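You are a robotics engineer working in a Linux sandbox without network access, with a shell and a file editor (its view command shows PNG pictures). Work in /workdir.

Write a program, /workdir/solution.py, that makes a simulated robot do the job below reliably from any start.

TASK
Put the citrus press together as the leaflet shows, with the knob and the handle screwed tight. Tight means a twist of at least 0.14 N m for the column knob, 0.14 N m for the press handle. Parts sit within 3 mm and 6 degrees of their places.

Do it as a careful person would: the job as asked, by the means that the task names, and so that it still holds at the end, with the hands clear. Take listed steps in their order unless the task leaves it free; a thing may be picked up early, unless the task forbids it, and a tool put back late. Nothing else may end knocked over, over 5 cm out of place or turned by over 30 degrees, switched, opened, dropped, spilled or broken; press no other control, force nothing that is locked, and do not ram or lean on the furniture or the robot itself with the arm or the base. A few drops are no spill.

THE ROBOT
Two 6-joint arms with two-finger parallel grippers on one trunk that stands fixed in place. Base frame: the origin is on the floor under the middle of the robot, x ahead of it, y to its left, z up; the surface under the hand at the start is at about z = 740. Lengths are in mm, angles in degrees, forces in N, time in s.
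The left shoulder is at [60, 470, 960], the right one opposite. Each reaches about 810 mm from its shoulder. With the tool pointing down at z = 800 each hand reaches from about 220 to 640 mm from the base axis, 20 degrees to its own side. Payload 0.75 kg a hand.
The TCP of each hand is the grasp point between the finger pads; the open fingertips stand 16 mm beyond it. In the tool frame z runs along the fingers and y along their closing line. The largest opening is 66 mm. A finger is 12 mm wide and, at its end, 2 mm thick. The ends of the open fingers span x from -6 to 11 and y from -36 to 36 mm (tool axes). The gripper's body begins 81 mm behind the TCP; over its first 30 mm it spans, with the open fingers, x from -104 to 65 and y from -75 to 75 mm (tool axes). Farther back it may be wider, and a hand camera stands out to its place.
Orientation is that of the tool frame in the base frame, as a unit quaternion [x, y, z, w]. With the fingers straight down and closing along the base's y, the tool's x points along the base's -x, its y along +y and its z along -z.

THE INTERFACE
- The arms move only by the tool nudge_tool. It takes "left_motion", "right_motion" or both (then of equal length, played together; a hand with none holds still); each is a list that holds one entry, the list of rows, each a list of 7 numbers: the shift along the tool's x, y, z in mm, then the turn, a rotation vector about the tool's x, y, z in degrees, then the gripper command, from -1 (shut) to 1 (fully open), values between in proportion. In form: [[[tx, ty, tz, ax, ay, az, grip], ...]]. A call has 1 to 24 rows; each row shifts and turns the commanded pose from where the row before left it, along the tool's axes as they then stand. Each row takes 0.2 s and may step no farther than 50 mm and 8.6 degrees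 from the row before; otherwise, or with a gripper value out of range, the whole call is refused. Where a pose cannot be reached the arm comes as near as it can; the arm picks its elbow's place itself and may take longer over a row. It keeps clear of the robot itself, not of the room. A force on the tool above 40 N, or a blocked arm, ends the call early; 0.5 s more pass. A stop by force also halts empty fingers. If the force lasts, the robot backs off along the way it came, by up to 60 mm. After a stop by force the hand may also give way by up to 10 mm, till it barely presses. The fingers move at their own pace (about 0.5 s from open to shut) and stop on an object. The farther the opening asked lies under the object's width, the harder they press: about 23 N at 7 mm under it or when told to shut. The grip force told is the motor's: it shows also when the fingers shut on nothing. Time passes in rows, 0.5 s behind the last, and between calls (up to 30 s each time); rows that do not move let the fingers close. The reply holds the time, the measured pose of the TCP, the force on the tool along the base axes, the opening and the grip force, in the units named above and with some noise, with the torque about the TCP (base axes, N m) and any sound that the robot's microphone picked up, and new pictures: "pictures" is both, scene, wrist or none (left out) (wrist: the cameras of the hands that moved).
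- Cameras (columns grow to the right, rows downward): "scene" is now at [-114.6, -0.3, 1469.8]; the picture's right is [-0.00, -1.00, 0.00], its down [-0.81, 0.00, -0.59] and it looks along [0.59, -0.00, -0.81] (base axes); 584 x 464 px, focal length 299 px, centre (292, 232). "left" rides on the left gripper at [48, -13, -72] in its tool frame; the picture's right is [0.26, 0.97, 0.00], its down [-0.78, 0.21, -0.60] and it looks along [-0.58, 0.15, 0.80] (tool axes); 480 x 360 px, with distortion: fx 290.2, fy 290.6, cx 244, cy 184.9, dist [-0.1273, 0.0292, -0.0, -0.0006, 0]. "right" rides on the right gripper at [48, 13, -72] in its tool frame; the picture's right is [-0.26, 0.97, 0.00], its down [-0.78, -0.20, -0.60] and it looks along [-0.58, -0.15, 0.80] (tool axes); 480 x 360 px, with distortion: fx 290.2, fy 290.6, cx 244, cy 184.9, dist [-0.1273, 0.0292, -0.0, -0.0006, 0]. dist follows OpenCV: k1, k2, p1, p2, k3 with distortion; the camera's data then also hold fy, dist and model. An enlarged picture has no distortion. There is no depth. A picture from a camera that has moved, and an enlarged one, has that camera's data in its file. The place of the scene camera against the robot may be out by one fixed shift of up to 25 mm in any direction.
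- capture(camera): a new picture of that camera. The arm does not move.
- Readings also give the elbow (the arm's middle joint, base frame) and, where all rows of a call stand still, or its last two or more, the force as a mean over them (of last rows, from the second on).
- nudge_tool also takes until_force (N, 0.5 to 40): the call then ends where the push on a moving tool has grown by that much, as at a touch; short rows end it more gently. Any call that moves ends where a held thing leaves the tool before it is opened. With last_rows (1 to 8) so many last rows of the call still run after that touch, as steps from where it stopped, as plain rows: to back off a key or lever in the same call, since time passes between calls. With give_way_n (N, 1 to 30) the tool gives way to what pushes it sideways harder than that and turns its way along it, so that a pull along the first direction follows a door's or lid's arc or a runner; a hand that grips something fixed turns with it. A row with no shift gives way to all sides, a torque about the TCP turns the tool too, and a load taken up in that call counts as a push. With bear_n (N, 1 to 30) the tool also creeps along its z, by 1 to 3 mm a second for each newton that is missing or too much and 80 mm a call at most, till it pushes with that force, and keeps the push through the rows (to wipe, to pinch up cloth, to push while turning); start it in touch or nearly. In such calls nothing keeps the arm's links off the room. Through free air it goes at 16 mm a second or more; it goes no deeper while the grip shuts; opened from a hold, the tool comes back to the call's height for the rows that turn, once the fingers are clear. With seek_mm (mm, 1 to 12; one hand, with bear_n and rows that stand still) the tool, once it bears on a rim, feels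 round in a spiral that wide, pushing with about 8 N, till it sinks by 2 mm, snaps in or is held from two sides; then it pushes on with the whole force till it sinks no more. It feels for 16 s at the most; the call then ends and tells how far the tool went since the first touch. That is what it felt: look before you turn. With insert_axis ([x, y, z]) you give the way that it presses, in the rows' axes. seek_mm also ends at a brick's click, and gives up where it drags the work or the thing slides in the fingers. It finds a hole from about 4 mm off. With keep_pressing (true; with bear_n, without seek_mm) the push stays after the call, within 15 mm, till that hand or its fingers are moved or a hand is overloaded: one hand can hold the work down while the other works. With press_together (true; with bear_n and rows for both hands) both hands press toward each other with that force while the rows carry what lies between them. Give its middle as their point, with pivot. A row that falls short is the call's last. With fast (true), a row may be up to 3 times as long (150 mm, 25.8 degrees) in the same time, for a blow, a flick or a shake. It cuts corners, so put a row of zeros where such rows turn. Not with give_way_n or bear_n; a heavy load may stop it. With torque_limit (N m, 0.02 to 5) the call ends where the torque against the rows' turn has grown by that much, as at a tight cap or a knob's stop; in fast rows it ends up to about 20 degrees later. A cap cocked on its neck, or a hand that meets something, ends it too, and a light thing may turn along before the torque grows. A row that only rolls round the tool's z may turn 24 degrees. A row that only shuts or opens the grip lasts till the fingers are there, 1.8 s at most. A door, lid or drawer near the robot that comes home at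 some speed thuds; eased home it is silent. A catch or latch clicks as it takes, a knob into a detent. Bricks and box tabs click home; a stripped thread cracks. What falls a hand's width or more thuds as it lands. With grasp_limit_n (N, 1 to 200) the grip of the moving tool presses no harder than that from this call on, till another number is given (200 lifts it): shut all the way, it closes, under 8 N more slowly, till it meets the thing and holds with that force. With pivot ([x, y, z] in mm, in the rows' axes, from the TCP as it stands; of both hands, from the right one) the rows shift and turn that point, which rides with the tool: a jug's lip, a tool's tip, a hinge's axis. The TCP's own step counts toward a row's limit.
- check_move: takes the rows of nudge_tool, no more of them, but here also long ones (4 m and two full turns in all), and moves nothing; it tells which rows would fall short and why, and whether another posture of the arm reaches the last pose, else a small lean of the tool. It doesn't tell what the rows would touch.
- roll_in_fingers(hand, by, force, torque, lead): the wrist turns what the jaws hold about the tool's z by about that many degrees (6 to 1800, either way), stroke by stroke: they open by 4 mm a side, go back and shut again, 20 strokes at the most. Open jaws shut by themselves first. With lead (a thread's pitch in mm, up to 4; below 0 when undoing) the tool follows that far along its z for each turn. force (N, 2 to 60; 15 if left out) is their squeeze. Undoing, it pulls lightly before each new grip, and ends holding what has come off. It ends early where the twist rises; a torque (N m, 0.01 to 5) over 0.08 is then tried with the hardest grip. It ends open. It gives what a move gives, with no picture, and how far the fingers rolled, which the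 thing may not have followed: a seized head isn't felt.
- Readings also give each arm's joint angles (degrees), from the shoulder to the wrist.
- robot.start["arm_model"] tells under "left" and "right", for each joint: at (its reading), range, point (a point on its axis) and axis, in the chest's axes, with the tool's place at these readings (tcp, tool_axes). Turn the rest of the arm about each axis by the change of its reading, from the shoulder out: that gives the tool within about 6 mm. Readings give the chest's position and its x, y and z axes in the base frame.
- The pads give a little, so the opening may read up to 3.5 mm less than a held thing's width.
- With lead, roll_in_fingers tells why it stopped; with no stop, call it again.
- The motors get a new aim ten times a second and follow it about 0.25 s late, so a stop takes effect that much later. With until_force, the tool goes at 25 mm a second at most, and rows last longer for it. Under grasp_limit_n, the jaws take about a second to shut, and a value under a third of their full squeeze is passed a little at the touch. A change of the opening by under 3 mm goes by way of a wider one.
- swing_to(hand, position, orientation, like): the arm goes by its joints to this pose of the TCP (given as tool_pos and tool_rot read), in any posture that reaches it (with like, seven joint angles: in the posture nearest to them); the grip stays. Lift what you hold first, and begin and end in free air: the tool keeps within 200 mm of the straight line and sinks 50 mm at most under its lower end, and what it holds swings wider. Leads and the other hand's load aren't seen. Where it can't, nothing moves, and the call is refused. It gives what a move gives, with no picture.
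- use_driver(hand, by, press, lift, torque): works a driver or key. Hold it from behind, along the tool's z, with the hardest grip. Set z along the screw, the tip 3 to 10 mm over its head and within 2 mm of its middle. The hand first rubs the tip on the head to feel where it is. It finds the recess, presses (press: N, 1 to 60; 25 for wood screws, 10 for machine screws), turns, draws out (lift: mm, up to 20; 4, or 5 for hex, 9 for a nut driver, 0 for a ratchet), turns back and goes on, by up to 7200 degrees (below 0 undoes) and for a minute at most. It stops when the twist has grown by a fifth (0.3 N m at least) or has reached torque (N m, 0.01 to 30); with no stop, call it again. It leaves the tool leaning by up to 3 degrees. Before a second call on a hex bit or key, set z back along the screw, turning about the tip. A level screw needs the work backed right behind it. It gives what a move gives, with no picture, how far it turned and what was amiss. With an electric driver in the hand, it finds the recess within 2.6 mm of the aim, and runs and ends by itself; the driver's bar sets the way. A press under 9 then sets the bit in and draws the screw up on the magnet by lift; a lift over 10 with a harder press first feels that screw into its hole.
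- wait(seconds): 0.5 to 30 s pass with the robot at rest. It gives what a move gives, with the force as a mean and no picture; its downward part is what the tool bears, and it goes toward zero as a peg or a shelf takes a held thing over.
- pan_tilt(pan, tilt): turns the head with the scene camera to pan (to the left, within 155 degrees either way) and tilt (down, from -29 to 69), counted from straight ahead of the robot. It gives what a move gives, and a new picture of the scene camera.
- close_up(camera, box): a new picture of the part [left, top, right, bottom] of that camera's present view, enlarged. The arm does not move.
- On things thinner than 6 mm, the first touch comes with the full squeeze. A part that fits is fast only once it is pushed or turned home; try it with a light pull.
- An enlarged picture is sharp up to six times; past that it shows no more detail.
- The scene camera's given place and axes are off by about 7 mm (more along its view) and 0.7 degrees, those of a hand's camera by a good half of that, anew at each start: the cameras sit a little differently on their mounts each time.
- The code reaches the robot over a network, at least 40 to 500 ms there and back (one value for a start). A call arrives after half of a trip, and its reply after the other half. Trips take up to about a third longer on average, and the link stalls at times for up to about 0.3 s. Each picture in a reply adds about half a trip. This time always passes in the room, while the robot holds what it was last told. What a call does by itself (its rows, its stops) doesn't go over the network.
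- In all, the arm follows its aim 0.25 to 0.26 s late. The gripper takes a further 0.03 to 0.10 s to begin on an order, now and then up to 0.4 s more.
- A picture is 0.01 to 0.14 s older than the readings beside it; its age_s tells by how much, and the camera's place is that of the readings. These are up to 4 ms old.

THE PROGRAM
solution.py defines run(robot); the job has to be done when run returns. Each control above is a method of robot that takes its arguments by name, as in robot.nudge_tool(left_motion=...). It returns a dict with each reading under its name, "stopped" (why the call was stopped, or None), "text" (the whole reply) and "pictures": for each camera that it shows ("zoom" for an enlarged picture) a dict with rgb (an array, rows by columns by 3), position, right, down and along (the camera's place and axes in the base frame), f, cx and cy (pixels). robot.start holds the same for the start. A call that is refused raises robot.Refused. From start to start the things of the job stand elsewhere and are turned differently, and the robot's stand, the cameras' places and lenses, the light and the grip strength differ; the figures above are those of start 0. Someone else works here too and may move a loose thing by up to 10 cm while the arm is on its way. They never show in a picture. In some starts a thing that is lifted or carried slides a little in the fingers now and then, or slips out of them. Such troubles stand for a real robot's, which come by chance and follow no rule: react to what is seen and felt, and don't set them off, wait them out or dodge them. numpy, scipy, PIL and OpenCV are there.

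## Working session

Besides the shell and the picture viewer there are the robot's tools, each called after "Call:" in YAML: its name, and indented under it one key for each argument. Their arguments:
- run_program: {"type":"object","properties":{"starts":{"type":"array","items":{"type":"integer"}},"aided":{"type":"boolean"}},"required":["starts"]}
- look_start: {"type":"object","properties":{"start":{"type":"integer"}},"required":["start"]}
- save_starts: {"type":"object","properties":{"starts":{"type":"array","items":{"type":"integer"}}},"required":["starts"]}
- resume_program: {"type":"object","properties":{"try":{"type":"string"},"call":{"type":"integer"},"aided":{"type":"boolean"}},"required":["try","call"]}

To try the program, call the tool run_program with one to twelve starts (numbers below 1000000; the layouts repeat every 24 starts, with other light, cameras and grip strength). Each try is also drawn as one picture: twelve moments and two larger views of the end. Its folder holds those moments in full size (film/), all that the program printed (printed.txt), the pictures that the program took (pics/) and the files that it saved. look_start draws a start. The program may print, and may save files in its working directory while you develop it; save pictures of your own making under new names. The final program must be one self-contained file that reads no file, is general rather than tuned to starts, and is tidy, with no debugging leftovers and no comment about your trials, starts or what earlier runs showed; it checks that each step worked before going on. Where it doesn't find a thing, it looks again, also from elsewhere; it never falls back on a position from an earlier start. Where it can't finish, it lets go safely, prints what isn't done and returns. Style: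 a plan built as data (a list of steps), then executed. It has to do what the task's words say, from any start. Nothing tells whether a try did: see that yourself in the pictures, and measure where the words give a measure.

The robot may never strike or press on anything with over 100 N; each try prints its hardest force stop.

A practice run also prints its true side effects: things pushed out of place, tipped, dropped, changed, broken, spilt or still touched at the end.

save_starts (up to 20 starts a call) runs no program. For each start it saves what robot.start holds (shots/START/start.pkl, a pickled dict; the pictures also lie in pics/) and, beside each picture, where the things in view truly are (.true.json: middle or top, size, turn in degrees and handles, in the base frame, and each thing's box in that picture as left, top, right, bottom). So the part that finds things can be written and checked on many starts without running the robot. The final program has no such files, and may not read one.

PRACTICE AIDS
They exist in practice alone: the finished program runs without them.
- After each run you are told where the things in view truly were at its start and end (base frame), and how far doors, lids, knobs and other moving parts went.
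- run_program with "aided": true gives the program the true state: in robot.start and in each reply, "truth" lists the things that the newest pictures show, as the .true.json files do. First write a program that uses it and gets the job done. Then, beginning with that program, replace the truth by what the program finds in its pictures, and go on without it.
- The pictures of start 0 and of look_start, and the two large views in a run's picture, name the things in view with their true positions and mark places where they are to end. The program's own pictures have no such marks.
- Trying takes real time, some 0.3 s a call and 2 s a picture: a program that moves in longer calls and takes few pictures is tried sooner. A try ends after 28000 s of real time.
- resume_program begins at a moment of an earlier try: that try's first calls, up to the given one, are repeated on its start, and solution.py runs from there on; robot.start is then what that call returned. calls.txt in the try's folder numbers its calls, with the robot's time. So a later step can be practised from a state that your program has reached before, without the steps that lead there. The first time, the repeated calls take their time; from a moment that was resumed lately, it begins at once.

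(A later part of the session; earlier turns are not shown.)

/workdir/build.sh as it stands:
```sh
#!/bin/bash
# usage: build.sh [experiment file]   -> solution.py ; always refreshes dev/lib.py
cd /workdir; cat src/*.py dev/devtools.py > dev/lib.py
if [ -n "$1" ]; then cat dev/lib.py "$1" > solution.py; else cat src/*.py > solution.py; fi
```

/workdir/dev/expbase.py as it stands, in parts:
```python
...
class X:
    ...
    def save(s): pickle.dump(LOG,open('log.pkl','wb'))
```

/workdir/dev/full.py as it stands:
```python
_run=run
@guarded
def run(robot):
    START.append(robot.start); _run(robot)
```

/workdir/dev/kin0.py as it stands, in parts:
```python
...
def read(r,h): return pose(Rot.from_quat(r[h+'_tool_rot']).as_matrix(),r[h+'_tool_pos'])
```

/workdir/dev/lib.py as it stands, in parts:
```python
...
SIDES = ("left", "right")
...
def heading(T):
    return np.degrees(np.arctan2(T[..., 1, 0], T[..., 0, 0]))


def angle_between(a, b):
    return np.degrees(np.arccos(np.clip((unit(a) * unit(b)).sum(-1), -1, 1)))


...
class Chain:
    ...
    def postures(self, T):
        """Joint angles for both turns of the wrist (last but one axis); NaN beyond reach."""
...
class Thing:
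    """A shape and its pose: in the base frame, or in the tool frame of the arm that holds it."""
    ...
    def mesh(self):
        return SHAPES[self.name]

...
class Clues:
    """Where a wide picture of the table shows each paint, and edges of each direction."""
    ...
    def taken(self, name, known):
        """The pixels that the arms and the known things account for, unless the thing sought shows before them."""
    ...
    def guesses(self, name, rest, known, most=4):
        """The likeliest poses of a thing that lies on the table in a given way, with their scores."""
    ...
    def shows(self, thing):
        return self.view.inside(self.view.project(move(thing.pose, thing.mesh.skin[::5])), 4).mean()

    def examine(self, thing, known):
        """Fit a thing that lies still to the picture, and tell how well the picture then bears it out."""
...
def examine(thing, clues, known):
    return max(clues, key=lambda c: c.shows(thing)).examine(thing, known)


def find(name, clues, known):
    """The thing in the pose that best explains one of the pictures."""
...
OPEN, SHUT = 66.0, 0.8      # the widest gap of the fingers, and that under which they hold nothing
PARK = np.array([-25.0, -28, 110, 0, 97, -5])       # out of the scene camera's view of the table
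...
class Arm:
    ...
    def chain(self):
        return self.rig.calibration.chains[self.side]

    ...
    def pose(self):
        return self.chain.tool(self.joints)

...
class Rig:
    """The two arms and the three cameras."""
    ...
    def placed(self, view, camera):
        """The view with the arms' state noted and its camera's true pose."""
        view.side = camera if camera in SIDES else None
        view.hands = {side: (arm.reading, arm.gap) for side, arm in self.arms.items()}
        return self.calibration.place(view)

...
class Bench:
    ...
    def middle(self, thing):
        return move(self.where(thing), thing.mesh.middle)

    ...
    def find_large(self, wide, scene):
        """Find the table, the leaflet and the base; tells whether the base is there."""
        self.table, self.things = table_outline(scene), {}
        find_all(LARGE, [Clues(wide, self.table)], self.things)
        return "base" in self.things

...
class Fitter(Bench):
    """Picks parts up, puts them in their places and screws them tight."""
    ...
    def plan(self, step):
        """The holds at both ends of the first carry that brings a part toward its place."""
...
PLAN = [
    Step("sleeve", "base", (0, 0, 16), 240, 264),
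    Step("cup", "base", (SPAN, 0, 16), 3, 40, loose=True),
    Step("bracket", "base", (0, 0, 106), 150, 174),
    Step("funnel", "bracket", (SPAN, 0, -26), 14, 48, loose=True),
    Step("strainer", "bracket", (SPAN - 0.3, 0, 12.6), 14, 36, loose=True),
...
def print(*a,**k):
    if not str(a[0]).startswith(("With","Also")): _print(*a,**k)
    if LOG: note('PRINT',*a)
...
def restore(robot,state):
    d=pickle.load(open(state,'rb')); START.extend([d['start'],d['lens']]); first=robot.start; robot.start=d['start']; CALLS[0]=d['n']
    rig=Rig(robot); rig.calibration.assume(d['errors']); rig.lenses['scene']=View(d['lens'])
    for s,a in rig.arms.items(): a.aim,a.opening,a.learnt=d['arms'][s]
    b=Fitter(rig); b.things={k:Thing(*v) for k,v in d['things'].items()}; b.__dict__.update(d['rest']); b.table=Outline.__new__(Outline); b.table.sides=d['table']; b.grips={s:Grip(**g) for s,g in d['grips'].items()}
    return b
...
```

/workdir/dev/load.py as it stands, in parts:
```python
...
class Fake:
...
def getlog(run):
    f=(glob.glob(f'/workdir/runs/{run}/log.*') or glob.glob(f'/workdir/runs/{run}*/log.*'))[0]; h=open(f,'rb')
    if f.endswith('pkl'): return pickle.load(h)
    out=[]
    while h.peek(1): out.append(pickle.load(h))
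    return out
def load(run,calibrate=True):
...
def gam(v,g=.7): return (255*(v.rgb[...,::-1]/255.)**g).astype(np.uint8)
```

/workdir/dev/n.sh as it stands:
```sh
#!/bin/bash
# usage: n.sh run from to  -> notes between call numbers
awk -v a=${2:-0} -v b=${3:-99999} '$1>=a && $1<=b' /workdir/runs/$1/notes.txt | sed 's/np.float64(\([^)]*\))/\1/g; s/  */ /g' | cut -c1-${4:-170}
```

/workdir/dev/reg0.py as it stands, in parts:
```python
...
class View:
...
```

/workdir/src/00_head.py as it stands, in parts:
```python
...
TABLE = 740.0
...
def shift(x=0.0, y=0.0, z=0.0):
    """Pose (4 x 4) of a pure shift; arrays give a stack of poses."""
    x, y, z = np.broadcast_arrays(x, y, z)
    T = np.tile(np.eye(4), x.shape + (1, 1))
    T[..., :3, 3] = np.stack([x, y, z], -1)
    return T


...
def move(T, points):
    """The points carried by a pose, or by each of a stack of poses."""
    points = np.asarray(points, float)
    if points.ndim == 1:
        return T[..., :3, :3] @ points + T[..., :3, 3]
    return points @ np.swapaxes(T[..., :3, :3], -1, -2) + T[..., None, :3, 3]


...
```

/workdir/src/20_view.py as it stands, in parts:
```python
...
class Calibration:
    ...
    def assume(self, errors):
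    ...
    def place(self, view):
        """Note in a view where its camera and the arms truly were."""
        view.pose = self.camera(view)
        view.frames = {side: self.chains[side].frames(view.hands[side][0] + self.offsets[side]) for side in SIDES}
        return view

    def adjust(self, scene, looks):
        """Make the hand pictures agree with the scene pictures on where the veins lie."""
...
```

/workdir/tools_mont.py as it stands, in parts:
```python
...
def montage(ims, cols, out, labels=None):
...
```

```bash
cd /workdir; ./build.sh dev/full.py; cat > dev/st.py <<'E'
from load import *
import lib
def state(run,name):
    f=f'/workdir/runs/{run}/state_{name}.pkl'; d=pickle.load(open(f,'rb')); b=restore(Fake(d['start']),f)
    for a in b.arms.values(): a.reading=PARK-a.offsets; a.gap=OPEN
    b.park=lambda *a:None
    return b
def d(h): T=h.grip.pose; return f'{h.side[0].upper()}{angle_between(T[:3,2],np.array([0,0,-1.])):.0f}w{h.grip.width:.0f}'
def tryplan(b,step):
    got=[]; lib.note_plan=lambda step,holds,cost: got.append(','.join(d(h) for h in holds[::2])+f' {cost:.1f} q={holds[0].postures[4]}')
    try: b.plan(step)
    except Trouble: got.append('NONE')
    return got[0]
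E
cat > tmp/t.py <<'E'
import sys; sys.path.insert(0,'/workdir/dev')
from st import *
for run,s in (('034_start46','failed'),('033_start70','cup_on')):
    b=state(run,s)
    for k,t in b.things.items(): print(k,b.middle(t),heading(t.pose).round(0),t.pose[2,2].round(2),round(t.score,2))
    for side in SIDES: print(b.arms[side].chain.root[:3,3], b.arms[side].chain.limits.T, b.arms[side].chain.upper,b.arms[side].chain.fore,b.arms[side].chain.hand)
    t=time.time(); print(tryplan(b,PLAN[2]),time.time()-t)
E
python3 tmp/t.py; grep "PRINT\|INJECT\|PLAN" runs/033_start70/notes.txt | cut -c1-220
```

```text
leaflet [ 708.01 -187.84  872.68] -1.0 1.0 0.65
base [482.81  28.86 874.26] -171.0 1.0 0.73
peg board [ 546.36 -159.55  750.07] 78.0 1.0 0.74
drying ring [ 405.46 -134.09  760.04] -3.0 1.0 0.6
handle [ 584.37 -236.02  789.  ] 1.0 1.0 0.84
bracket [761.94 190.55 753.91] -178.0 1.0 0.61
head [558.28 398.93 767.84] 162.0 1.0 0.73
sleeve [542.01  38.67 801.02] -171.0 1.0 0.77
funnel [ 405.67 -134.05  770.24] -3.0 1.0 0.83
strainer [ 397.02 -293.35  761.58] -0.0 1.0 0.87
cup [448.28  23.16 784.01] -171.0 1.0 0.76
spring [428.55 178.95 777.45] 133.0 1.0 0.71
knob [ 579.96 -147.13  765.85] -0.0 1.0 0.66
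[ 59.53 470.88 959.7 ] [[-175. -104.    2. -175. -105. -175.]
 [ 175.   70.  178.  175.  126.  175.]] 305.83842139273474 300.0296985299955 199.71544757479325
[  60.47 -471.24  959.34] [[-175. -104.    2. -175. -105. -175.]
 [ 175.   70.  178.  175.  126.  175.]] 305.82047021087385 300.09126944981256 199.8084582794232
NONE 2.2317450046539307
leaflet [ 707.04 -188.    872.61] -1.0 1.0 0.62
base [485.57  30.52 874.12] -171.0 1.0 0.73
peg board [ 545.92 -159.16  750.05] 78.0 1.0 0.72
drying ring [ 404.86 -133.31  760.03] 2.0 1.0 0.59
handle [ 584.43 -235.69  789.  ] 0.0 1.0 0.78
bracket [761.81 189.17 754.02] 179.0 1.0 0.61
head [558.36 399.61 767.86] 162.0 1.0 0.74
sleeve [544.08  39.92 800.28] -171.0 1.0 0.8
funnel [ 405.38 -133.46  770.23] 5.0 1.0 0.8
strainer [ 396.47 -292.71  761.58] 0.0 1.0 0.84
cup [450.06  25.14 783.24] -157.0 1.0 0.71
spring [426.63 179.15 777.45] -4.0 1.0 0.72
knob [ 579.54 -146.75  765.85] -0.0 1.0 0.62
[ 59.93 471.73 959.77] [[-175. -104.    2. -175. -105. -175.]
 [ 175.   70.  178.  175.  126.  175.]] 305.82356024348417 300.0249822931417 199.7164239615761
[  59.85 -471.49  959.69] [[-175. -104.    2. -175. -105. -175.]
 [ 175.   70.  178.  175.  126.  175.]] 305.833255222515 299.93807694255827 199.710615641733
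L48w8,L54w42 8.2 q=[ 24.62  65.59  52.   -46.56  24.09  60.22] 1.4945039749145508
113 270s PLAN sleeve L60w36 0.2 [  16.8   50.1   85.8   89.2   46.4 -126.5]
197 420s PLAN cup L24w57 0.3 [ 33.7  45.9  76.1 -13.6  79.  151. ]
279 565s PLAN bracket L48w8 L54w42 8.3 [ 25.   65.8  51.6 -47.3  25.3  61.8]
297 601s PRINT With the bracket: the hand has no room to put the bracket down.
305 612s INJECT bracket travel 12 19 [707.1 342.7 874.8] 0.0
305 612s PRINT With the bracket: the left arm stopped: injected drop.
312 620s PRINT Also, the bracket is not in the hand.
329 658s PLAN bracket L48w42 L54w42 4.1 [ 30.8  53.2  78.2 -70.6  38.7 107. ]
377 747s PLAN bracket L54w42 1.1 [  12.3   44.9  101.1   44.7   75.9 -150.6]
445 868s PLAN funnel R30w3 0.0 [ 57.7  43.3  80.6 -23.8  76.4 -43.5]
505 967s PLAN strainer R30w46 1.2 [ 14.2  38.2 102.   29.3  60.   39.7]
575 1092s PLAN spring L126w35 0.1 [  19.1   50.1   85.2   55.    73.4 -134.1]
645 1222s PLAN head L60w22 0.3 [  3.8  38.4 119.9 -19.4 -39.2   7.9]
661 1254s INJECT head lift 6 8 [566.5 385.9 810.4] 0.2
661 1254s PRINT With the head: the left arm stopped: injected drop.
668 1262s PRINT Also, the head is not in the hand.
685 1292s PLAN head L60w22 1.3 [  3.9  38.4 120.  -19.5 -39.2   7.9]
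758 1425s PLAN knob R54w32 1.6 [ 42.6  50.9  83.7 -88.8  33.7 117.9]
824 1533s PLAN handle R66w26 0.0 [ 28.2  42.9 107.9  18.6 -37.3 -10. ]
875 1607s PRINT The press is put together.
```

View /workdir/runs/034_start46/film.png

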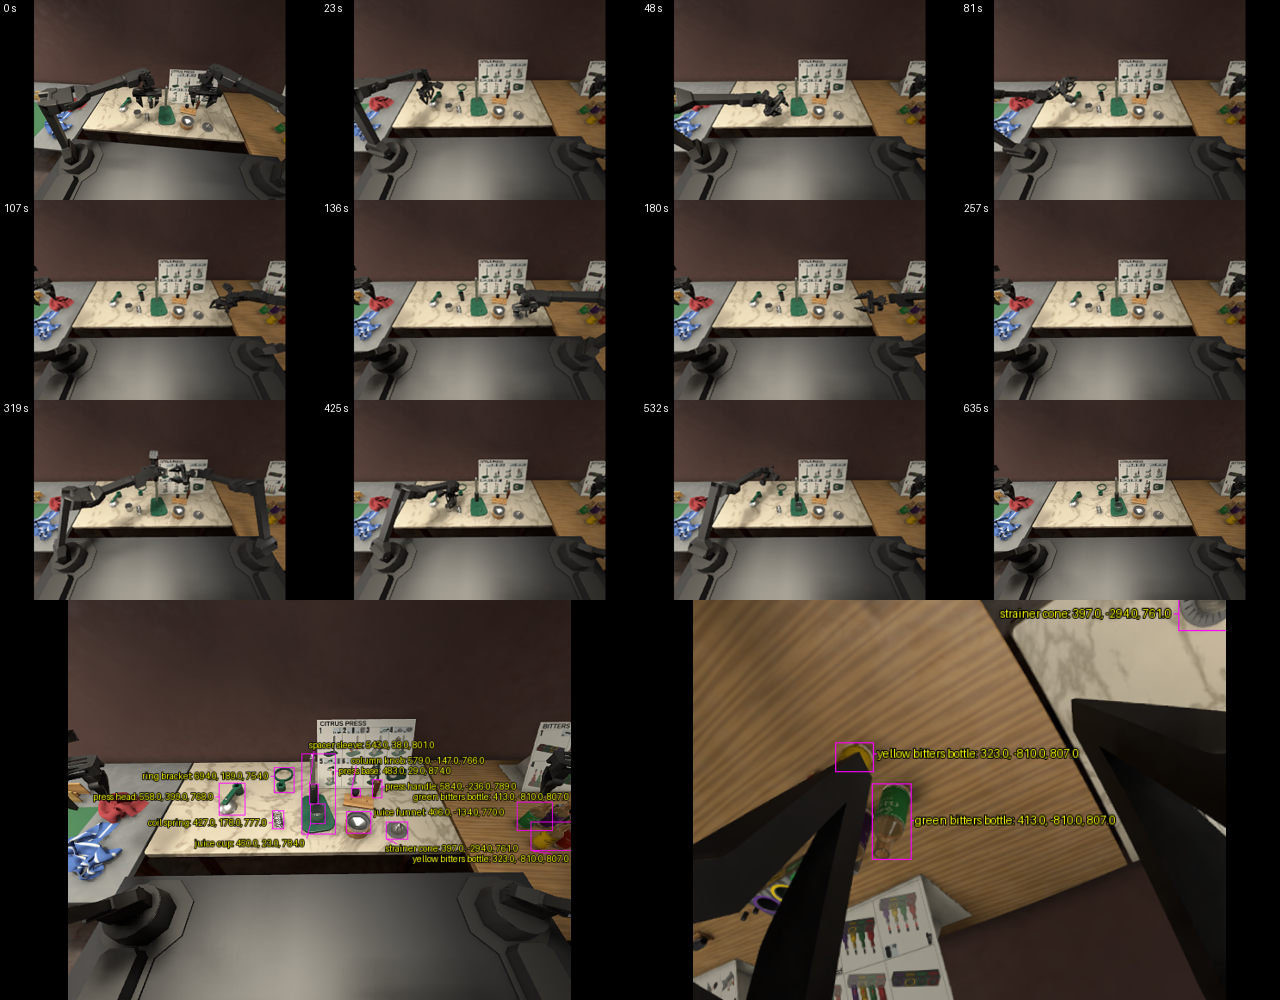

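```bash
cd /workdir; dev/n.sh 034_start46 255 335 200; cat dev/fs.py; python3 dev/fs.py 034_start46 283 299 315; dev/n.sh 033_start70 255 335 200
```

```text
256 484s centre [ 0.6 -0.1] -0.4
258 488s centre [-0.4 1. ] -0.3
260 492s centre [-0.1 -0.2] -0.1
266 498s sight cup [ 0.7 -0.4 -0.6 -0.2 -0.1 0. ] moved [-0.1 0.1 -0.4 1.1] [ 0.8 -0.2 0.1 0.1] like 54/64 57/29
266 498s STATE cup_on
276 518s base 0.71 [ 1.9 -0.1 0. -0. 0. -0.1]
276 518s survey leaf65 base73 peg 74 dryi60 hand84 brac61 head73 funn83 stra87 spri71 knob66 missing [] cpu 81 real 850
283 532s again bracket 0.73
283 532s refit bracket [63] like 62/60
286 542s PRINT With the bracket: no hand has room to bring the bracket to its place.
286 542s trace plan < fit_part < do
292 551s base 0.7 [ 0.1 -0. 0. -0. 0. 0. ]
292 551s survey leaf65 base73 peg 74 dryi60 hand84 brac61 head73 funn83 stra87 spri71 knob66 missing [] cpu 90 real 893
299 564s again bracket 0.75
299 564s refit bracket [63] like 61/60
302 576s PRINT With the bracket: no hand has room to bring the bracket to its place.
302 576s trace plan < fit_part < do
308 581s base 0.71 [ 0. 0. 0. -0. 0. -0.]
308 581s survey leaf65 base73 peg 74 dryi60 hand84 brac61 head73 funn83 stra87 spri71 knob66 missing [] cpu 97 real 933
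315 594s again bracket 0.73
315 594s refit bracket [62] like 60/60
318 605s PRINT With the bracket: no hand has room to bring the bracket to its place.
318 605s trace plan < fit_part < do
324 610s base 0.71 [ 0. -0. 0. -0. 0. 0.]
324 610s survey leaf65 base73 peg 74 dryi60 hand84 brac61 head73 funn83 stra87 spri71 knob66 missing [] cpu 104 real 974
331 624s again bracket 0.73
331 624s refit bracket [63] like 63/59
334 635s PRINT With the bracket: no hand has room to bring the bracket to its place.
334 635s trace plan < fit_part < do
334 635s PRINT Giving up: same trouble 4 times
334 635s STATE failed
334 635s PRINT Not done: ['bracket', 'funnel', 'strainer', 'spring', 'head', 'knob', 'handle']
334 635s END cpu 109 real 1004
import sys,glob,cv2,numpy as np
run=sys.argv[1]; fs=[]
for a in sys.argv[2:]:
    lo,hi=(map(int,a.split('-')) if '-' in a else (int(a),int(a)))
    fs+=[f for f in sorted(glob.glob(f'/workdir/runs/{run}/fit_*.jpg')) if lo<=int(f.split('fit_')[1][:4])<=hi]
ims=[cv2.imread(f) for f in fs][:12]; cols=min(4,len(ims)) if len(ims)!=6 else 3
ims+=[np.zeros_like(ims[0])]*(-len(ims)%cols)
cv2.imwrite('/workdir/tmp/a.png',np.vstack([np.hstack(ims[i:i+cols]) for i in range(0,len(ims),cols)]))
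259 519s sight cup [-0.2 -1.2 -1. -0.5 0.3 -0. ] moved [-0.4 0.2 -0.1 0.9] [ 0.1 -0.1 0.1 0.2] like 49/39 64/23
259 519s STATE cup_on
269 540s base 0.71 [ 1.8 0.1 0. -0. 0. -0.1]
269 540s survey leaf62 base73 peg 72 dryi59 hand78 brac61 head74 funn80 stra84 spri72 knob62 missing [] cpu 96 real 1018
276 553s again bracket 0.62
276 553s refit bracket [62] like 61/58
279 565s PLAN bracket L48w8 L54w42 8.3 [ 25. 65.8 51.6 -47.3 25.3 61.8]
286 584s refit bracket [61] like 68/46
286 584s approach moved [-0. -0.8 -0. ]
290 593s at grip [-0.4 -0.1 0.7 -0.1 -0.1 0.1]
291 594s gap 8.0 8
292 596s slide [-2.1 1.6 -6.8]
293 599s slide [-1.8 0.8 -5.2]
297 601s refit bracket [58] like 60/41
297 601s in hand [ 0.8 0.4 -0.6 0.4 -0.2 -0.6]
297 601s PRINT With the bracket: the hand has no room to put the bracket down.
297 601s trace bring < set_down < fit_part < do
301 604s refit bracket [58] like 68/42
301 604s in hand [ 0. -0. -0.2 -0.1 -0. -0.1]
305 612s INJECT bracket travel 12 19 [707.1 342.7 874.8] 0.0
305 612s PRINT With the bracket: the left arm stopped: injected drop.
305 612s trace send < play < travel < travel < park < survey < fit_part < do
312 620s PRINT Also, the bracket is not in the hand.
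319 629s base 0.71 [ 0.2 0. 0. -0. -0. -0. ]
319 629s survey leaf62 base73 peg 72 dryi59 hand78 head74 funn80 stra84 spri72 knob62 brac82 missing [] cpu 113 real 1150
326 647s refit bracket [82] like 84/77
329 658s PLAN bracket L48w42 L54w42 4.1 [ 30.8 53.2 78.2 -70.6 38.7 107. ]
```

View /workdir/tmp/a.png

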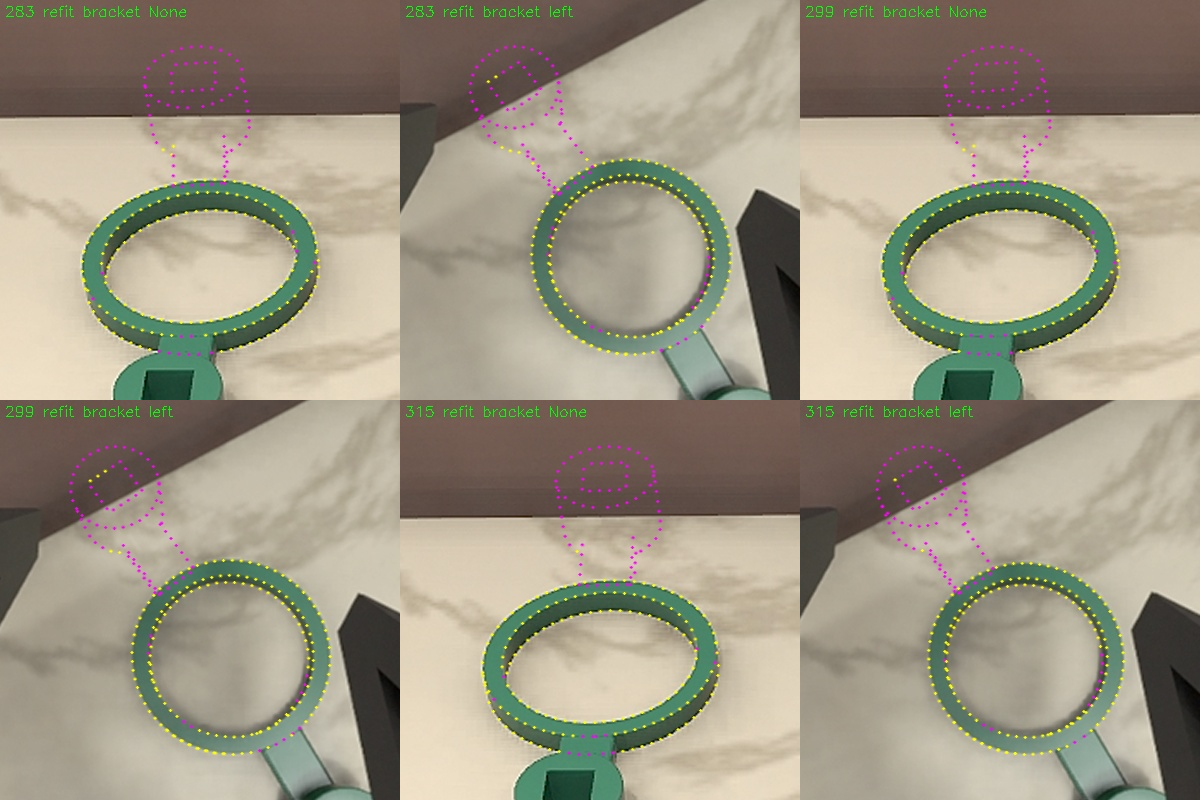

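```bash
cd /workdir; cat runs/032_start70/notes.txt | cut -c1-200 | head; cat dev/k1.py | head -30; cat > tmp/t.py <<'E'
import sys; sys.path.insert(0,'/workdir/dev')
from st import *
L=getlog('032_start70'); print([(i,n) for i,(n,k,r) in enumerate(L) if 'pictures' in r and r['pictures']][-12:],len(L))
E
python3 tmp/t.py; dev/n.sh 034_start46 90 115 220
```

```text
99 201s calibration {'left': 9, 'right': 9} 18
99 201s PRINT ~~~~~~~^^^^^^^^^^^^^^^^
  File "solution.py", line 2260, in note_state
    pickle.dump(dict(errors=rig.calibration.errors,start={k:v for k,v in START[0].items() if k!='truth'},n=CALLS[0],things={k:(t.name,t.pose,t.holder,t.score) for k,t in b.things.items()},
    ~~~~~~~~~~~^^^^^^^^^^^^^^^^^^^^^^^^^^^^^^^^^^^^^^^^^^^^^^^^^^^^^^^^^^^^^^^^^^^^^^^^^^^^^^^^^^^^^^^^^^^^^^^^^^^^^^^^^^^^^^^^^^^^^^^^^^^^^^^^^^^^^^^^^^^^^^^^^^^^^^^^^^^^^^^^^^^^^^^^^^^^^
        arms={s:(a.aim,a.opening,a.learnt) for s,a in rig.arms.items()},lens=lens[-1],rest=d,table=b.table.sides,grips={s:g.__dict__ for s,g in b.grips.items()}),open(f'state_{name}.pkl','wb'))
        ^^^^^^^^^^^^^^^^^^^^^^^^^^^^^^^^^^^^^^^^^^^^^^^^^^^^^^^^^^^^^^^^^^^^^^^^^^^^^^^^^^^^^^^^^^^^^^^^^^^^^^^^^^^^^^^^^^^^^^^^^^^^^^^^^^^^^^^^^^^^^^^^^^^^^^^^^^^^^^^^^^^^^^^^^^^^^^^^^^^^^^^^^
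AttributeError: Can't get local object 'run.<locals>.<lambda>'

99 201s END cpu 32 real 324
from load import *
import lib
def views_of(run,state,calls):
    LOG=getlog(run); b=restore(Fake(LOG[0][2]),f'/workdir/runs/{run}/state_{state}.pkl'); rig=b.rig; out={}
    for i,(n,k,r) in enumerate(LOG):
        if 'left_tool_pos' in r:
            for a in rig.arms.values(): a.read(r)
        if i in calls:
            for cam,p in r.get('pictures',{}).items(): out[i]=rig.placed(View(p),k['camera'])
    return b,out
if __name__=='__main__':
    data=[]
    for run in ('025_start1','025_start3','025_start0'):
        n=[int(l.split()[0]) for l in open(f'/workdir/runs/{run}/notes.txt') if 'sight knob' in l and l.split('like')[1].split()[0].count('/')==2][3:5]
        for c in n:
            b,v=views_of(run,'head_on',range(c-2,c+1)); data.append((b,list(v.values())))
    print(len(data))
    def make(p):
        rs,zs,rk,z0,z1,rt,h,rb=p
        return Mesh([lathe([(0,0),(rs,0),(rs,zs),(rb,zs),(rk,z0),(rk,z1),(rt,h),(0,h)])])
    for b,v in data:
        head=b.things['head']; k=Thing('knob',head.pose@shift(-.5,0,54)); b.things['knob']=k
        fit({k:doubt(k.pose,3,3,2,1),head:doubt(head.pose,2,1,.5,.5)},v,b.things.values(),(12,6,3,2))
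    def score(p,show=False):
        SHAPES['knob']=make(p); s=[]; ims=[]
        for b,v in data:
            k=Thing('knob',b.things['knob'].pose); head=Thing('head',b.things['head'].pose)
            e=fit({k:doubt(k.pose,3,3,2,1),head:doubt(head.pose,2,1,.5,.5)},v,[],(4,2),250); s.append(likeness(e[k]))
            if show: ims+=[draw([x],400) for x in e[k]]; print(to_twist(inverse(head.pose)@k.pose),likeness(e[k]),likeness(e[head]))
        if show: sheet(ims[:12],4,'/workdir/tmp/a.png')
[(36, 'capture'), (42, 'capture'), (48, 'capture'), (57, 'capture'), (61, 'capture'), (65, 'capture'), (69, 'capture'), (73, 'capture'), (77, 'capture'), (82, 'capture'), (88, 'capture'), (94, 'capture')] 100
99 198s calibration {'left': 9, 'right': 9} 18
99 198s STATE start
105 217s base 0.72 [ 1. 0.1 0.2 0. 0.1 -0.2]
105 217s survey leaf65 base73 peg 74 dryi60 hand84 brac61 head73 slee77 funn83 stra87 cup76 spri71 knob66 missing [] cpu 52 real 458
111 251s refit sleeve [83, 82, 81, 61, 79, 83] like 72/67
113 258s PLAN sleeve L60w36 0.2 [ 16.5 50.5 84.8 87.7 47.5 -125.9]
```

```bash
cd /workdir; cat dev/ds.py; cat > dev/f1.py <<'E'
from st import *
def first(run):
    """bench after calibration, and the survey views"""
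    L=getlog(run); rig=Rig(Fake(L[0][2])); b=Fitter(rig); scene=[]; looks=[]; wide=None
    for i,(n,k,r) in enumerate(L):
        if 'left_tool_pos' in r:
            for a in rig.arms.values(): a.read(r)
        if n=='pan_tilt': rig.lenses['scene']=View(r['pictures']['scene'])
        if n=='capture':
            v=rig.placed(View(r['pictures'][k['camera']]),k['camera'])
            if k['camera']=='scene': wide=v
            else: looks.append(v)
        if n=='close_up' and len(scene)<3: scene.append(rig.placed(View(r['pictures']['zoom']),'scene'))
    f=f'/workdir/runs/{run}/cal.npy'
    if os.path.exists(f): rig.calibration.assume(np.load(f))
    else: rig.calibration.adjust(scene,looks); np.save(f,rig.calibration.errors)
    for v in scene+[wide]: rig.calibration.place(v)
    b.find_large(wide,scene); return b,scene
E
cat > tmp/t.py <<'E'
import sys; sys.path.insert(0,'/workdir/dev')
from f1 import *
b,scene=first('032_start70')
clues=[Clues(v,b.table) for v in scene]
for n in ('peg board','drying ring','handle'): b.things[n]=find(n,clues,list(b.things.values()))
known=list(b.things.values())
for j,c in enumerate(clues):
    for s,p in c.guesses('bracket',(0,0),known):
        t=Thing('bracket',p); sc=examine(t,clues,known); print(j,round(s,2),move(p,t.mesh.middle),heading(p).round(0),'->',round(sc,2),b.middle(t),heading(t.pose).round(0))
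t=Thing('bracket',shift(694-61,189,TABLE)); 
for c in clues: 
    u=copy.copy(t); print(c.shows(u),c.examine(u,known),b.middle(u),heading(u.pose))
ims=[gam(v) for v in scene]
for c,im in zip(clues,ims): im[c.taken('bracket',known)]//=2
montage(ims,3,'/workdir/tmp/a.png')
E
python3 tmp/t.py
```

```text
from load import *
RUNS={int(r.split('start')[1])%24:os.path.basename(r) for r in sorted(glob.glob('/workdir/runs/005_*')+glob.glob('/workdir/runs/020_*')+glob.glob('/workdir/runs/007_*'))}
def data(n):
    cal,scene,looks,tr=load(RUNS[n]); return cal,scene[:3],looks[:18 if RUNS[n]>'008' else 12],tr
0 1.08 [703.8  167.64 754.02] 42.0 -> 0.41 [702.57 166.75 754.09] 43.0
0 1.07 [749.67 219.63 754.02] -126.0 -> 0.5 [747.9  217.45 754.03] -126.0
0 1.02 [691.57 189.05 754.02] 0.0 -> 0.57 [693.19 189.75 754.05] -0.0
0 1.02 [712.97 161.52 754.02] 60.0 -> 0.38 [710.41 160.68 754.04] 59.0
1 1.24 [762.7  190.4  754.02] 180.0 -> 0.62 [761.76 189.95 754.04] -180.0
1 1.23 [756.   210.49 754.02] -144.0 -> 0.57 [755.05 210.12 754.03] -143.0
1 1.2 [762.7  200.44 754.02] -162.0 -> 0.61 [760.49 199.79 754.01] -163.0
1 1.19 [759.35 177.   754.02] 162.0 -> 0.59 [759.44 177.51 754.03] 158.0
0.7262357414448669 0.3417361839722575 [693.47 189.68 754.05] -0.2774662039234245
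1.0 0.5681343165936266 [693.51 189.79 754.03] -0.10070253952139059
0.0 0.0 [694. 189. 754.] 0.0
```

View /workdir/tmp/a.png

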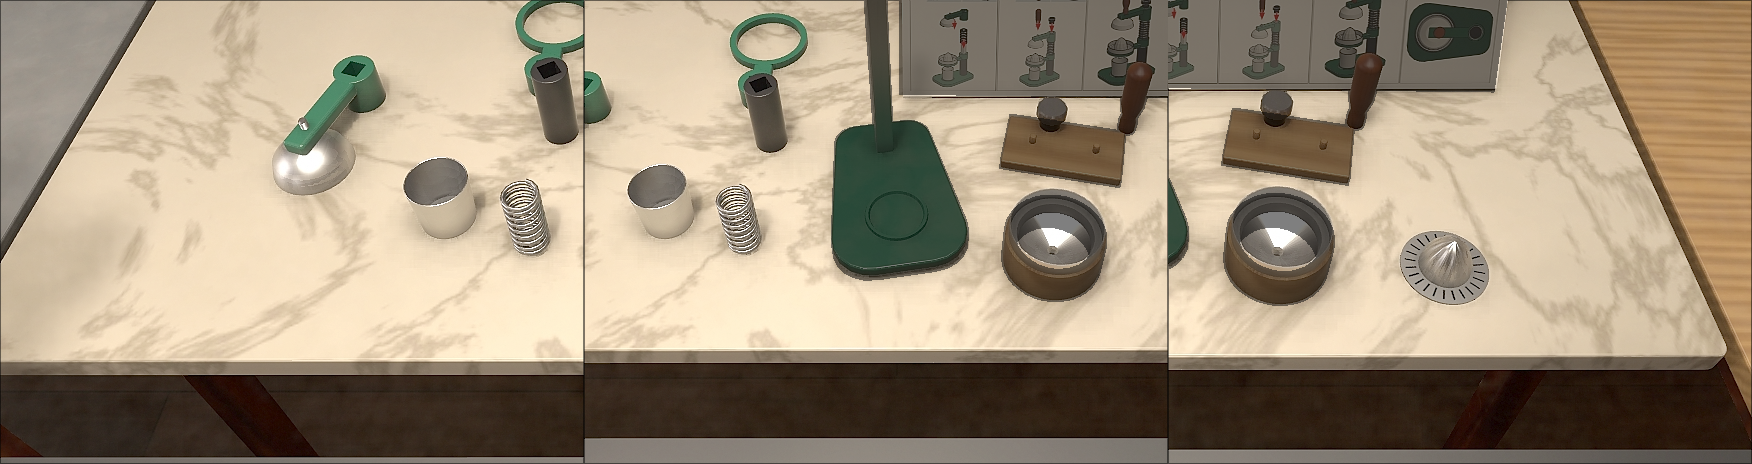

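```bash
cd /workdir; dev/n.sh 034_start45 245 560 200 | grep -v "base 0\|trace"; python3 dev/fs.py 034_start45 487 496 505 515 539 548
```

```text
253 496s survey leaf71 base73 peg 78 dryi92 hand84 brac84 head78 funn84 stra80 spri72 knob64 missing [] cpu 85 real 820
259 506s refit bracket [83] like 82/78
261 513s PLAN bracket L48w42 L54w42 4.0 [ 17.2 51.6 81.5 32.6 85.2 -147.8]
268 545s refit bracket [78] like 61/74
268 545s approach moved [-0.2 -0.5 -0.1]
270 550s at grip [ 0.7 -0.3 0.3 0.2 -0.2 0.2]
271 552s gap 40.8 42
272 554s slide [-1.1 0.1 -4.3]
273 556s slide [-1.5 0.1 -5.2]
277 558s refit bracket [69] like 50/52
277 558s in hand [-0.4 0.1 0.4 0.1 -0.2 -0.2]
277 558s bring [ 19. 33.5 127.5 77. 49.5 -154.9] [ 19.1 22.8 129. 69.8 52.2 -143.6]
282 564s refit bracket [65] like 49/43
282 564s in hand [ 0.1 -0.3 0.1 0.1 -0.2 0.2]
296 588s survey leaf71 base73 peg 78 dryi92 hand84 brac84 head78 funn84 stra80 spri72 knob64 missing [] cpu 109 real 942
302 599s refit bracket [83] like 82/80
304 604s PLAN bracket L54w42 0.9 [ 22. 45.9 98.4 40.5 79.3 -152. ]
311 617s refit bracket [71] like 66/53
311 617s approach moved [-0.2 -0.1 -0.4]
315 625s at grip [-0.3 -0.2 -0.2 0.1 -0.1 -0.2]
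316 627s gap 41.2 42
317 629s slide [-0.5 -0.1 -2.3]
318 631s !! nudge_tool stopped in row 8 (left hand): the held thing left the tool; the commanded pose is now the measured one None
318 631s PRINT With the bracket: the left arm stopped: stopped in row 8 (left hand): the held thing left the tool; the commanded pose is now the measured one.
325 639s PRINT Also, the bracket is not in the hand.
333 650s survey leaf71 base73 peg 78 dryi92 hand84 head78 funn84 stra80 spri72 knob64 brac83 missing [] cpu 116 real 1017
339 663s refit bracket [84] like 81/78
341 668s PLAN bracket L54w42 1.0 [ 22.4 45.4 99.5 -139.8 -78.8 27.5]
350 685s refit bracket [72] like 65/56
350 685s approach moved [-0.2 -0.2 -0.2]
352 690s at grip [-1. -0.2 -0.1 -0.2 -0.3 -0.2]
353 692s gap 40.9 42
354 694s slide [-0.4 0.3 -1.3]
355 697s slide [-1.2 0.5 -2.1]
359 699s refit bracket [58] like 30/38
359 699s in hand [ 0.1 -0.3 0.1 -0.1 -0. 0.1]
359 699s bring [ 54.1 41.3 80.4 -69. 46. 101.9] [ 54.1 29.5 66. -51.3 59.3 73.4]
362 708s INJECT bracket ['travel', 'play', 'send', 'call'] 15 15 [129.3 -19.1 243.4] 0.1
362 708s PRINT With the bracket: the left arm stopped: injected drop.
369 716s PRINT Also, the bracket is not in the hand.
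378 730s survey leaf71 base73 peg 78 dryi92 hand84 head78 funn84 stra80 spri72 knob64 missing [] cpu 123 real 1107
384 741s refit bracket [12, 12, 14, 14, 14] like 11/18
384 741s PRINT With the bracket: the bracket is not at its place.
392 752s survey leaf71 base73 peg 78 dryi92 hand84 head78 funn84 stra80 spri72 knob64 brac57T171 missing [] cpu 130 real 1148
399 769s again bracket 0.14
399 769s refit bracket [55] like 62/42
409 790s askew bracket 0.65 [351.7 162.2 764.1] like 51/65
418 836s again bracket 0.48
418 836s refit bracket [56] like 52/52
424 847s survey leaf71 base73 peg 78 dryi92 hand84 head78 funn84 stra80 spri72 knob64 brac57T169 missing [] cpu 321 real 1658
430 860s refit cup [72, 72, 71, 71, 71] like 62/57
432 860s sight cup [ 0.4 1.1 -1.4 -0. 0.7 -0. ] moved [ 0.8 -0.9 -1.5 0.4] [ 0.2 -1.1 0.3 0.5] like 73/54 60/28
432 860s STATE cup_on+
442 881s again bracket 0.07
442 881s refit bracket [63] like 61/59
444 888s PLAN bracket L174w8 L156w22 7.6 [ 45.9 33.1 103.6 -2.2 38.3 -5.6]
450 928s refit bracket [65] like 52/59
450 928s approach moved [-0.1 -0.3 0.4]
455 938s at grip [-0.8 -0. -0.3 -0.1 -0.2 -0.1]
456 940s gap 6.5 8
457 942s slide [-0.1 -0.1 -1.7]
458 944s slide [-0.8 0.8 -3.2]
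462 946s refit bracket [65] like 37/62
462 946s in hand [-5. -0.4 -1.2 -3. 1. 3.5]
462 946s bring [ 28.6 19.3 123.8 13.5 45.2 52.5] [ 28.6 11. 121.9 11.7 55.1 55.4]
468 959s refit bracket [69] like 49/68
468 959s in hand [-0.6 -0.4 0.3 -1. 3.2 -0.1]
481 980s gone bracket 0.13 0.57
481 980s survey leaf71 base73 peg 78 dryi92 hand84 head78 funn84 stra80 spri72 knob64 brac53 missing [] cpu 398 real 2010
487 997s again bracket 0.2
487 997s refit bracket [46] like 39/39
496 1013s askew bracket 0.63 [351.9 233. 764.8] like 60/59
505 1059s again bracket 0.26
505 1059s refit bracket [55] like 60/46
507 1067s PLAN bracket L60w42 0.7 [ 16.7 40.9 112.4 -97.9 -59.9 20.8]
515 1080s refit bracket [51] like 31/59
515 1080s approach moved [ 0.3 -0.1 -0. ]
519 1089s at grip [-0.2 -0.4 -0. 0.1 -0. 0.3]
520 1090s gap 0.1 42
520 1090s PRINT With the bracket: the bracket is not between the fingers.
533 1108s gone bracket 0.38 0.63
533 1108s survey leaf71 base73 peg 78 dryi92 hand84 head78 funn84 stra80 spri72 knob64 brac53 missing [] cpu 460 real 2276
539 1125s again bracket 0.32
539 1125s refit bracket [49, 49] like 39/43
548 1143s askew bracket 0.63 [351.8 232.7 765.2] like 61/59
557 1188s again bracket 0.0
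557 1188s refit bracket [60] like 60/59
559 1194s PLAN bracket L54w42 0.7 [ 30.5 34.3 135.5 -27.5 -51. -2.2]
```

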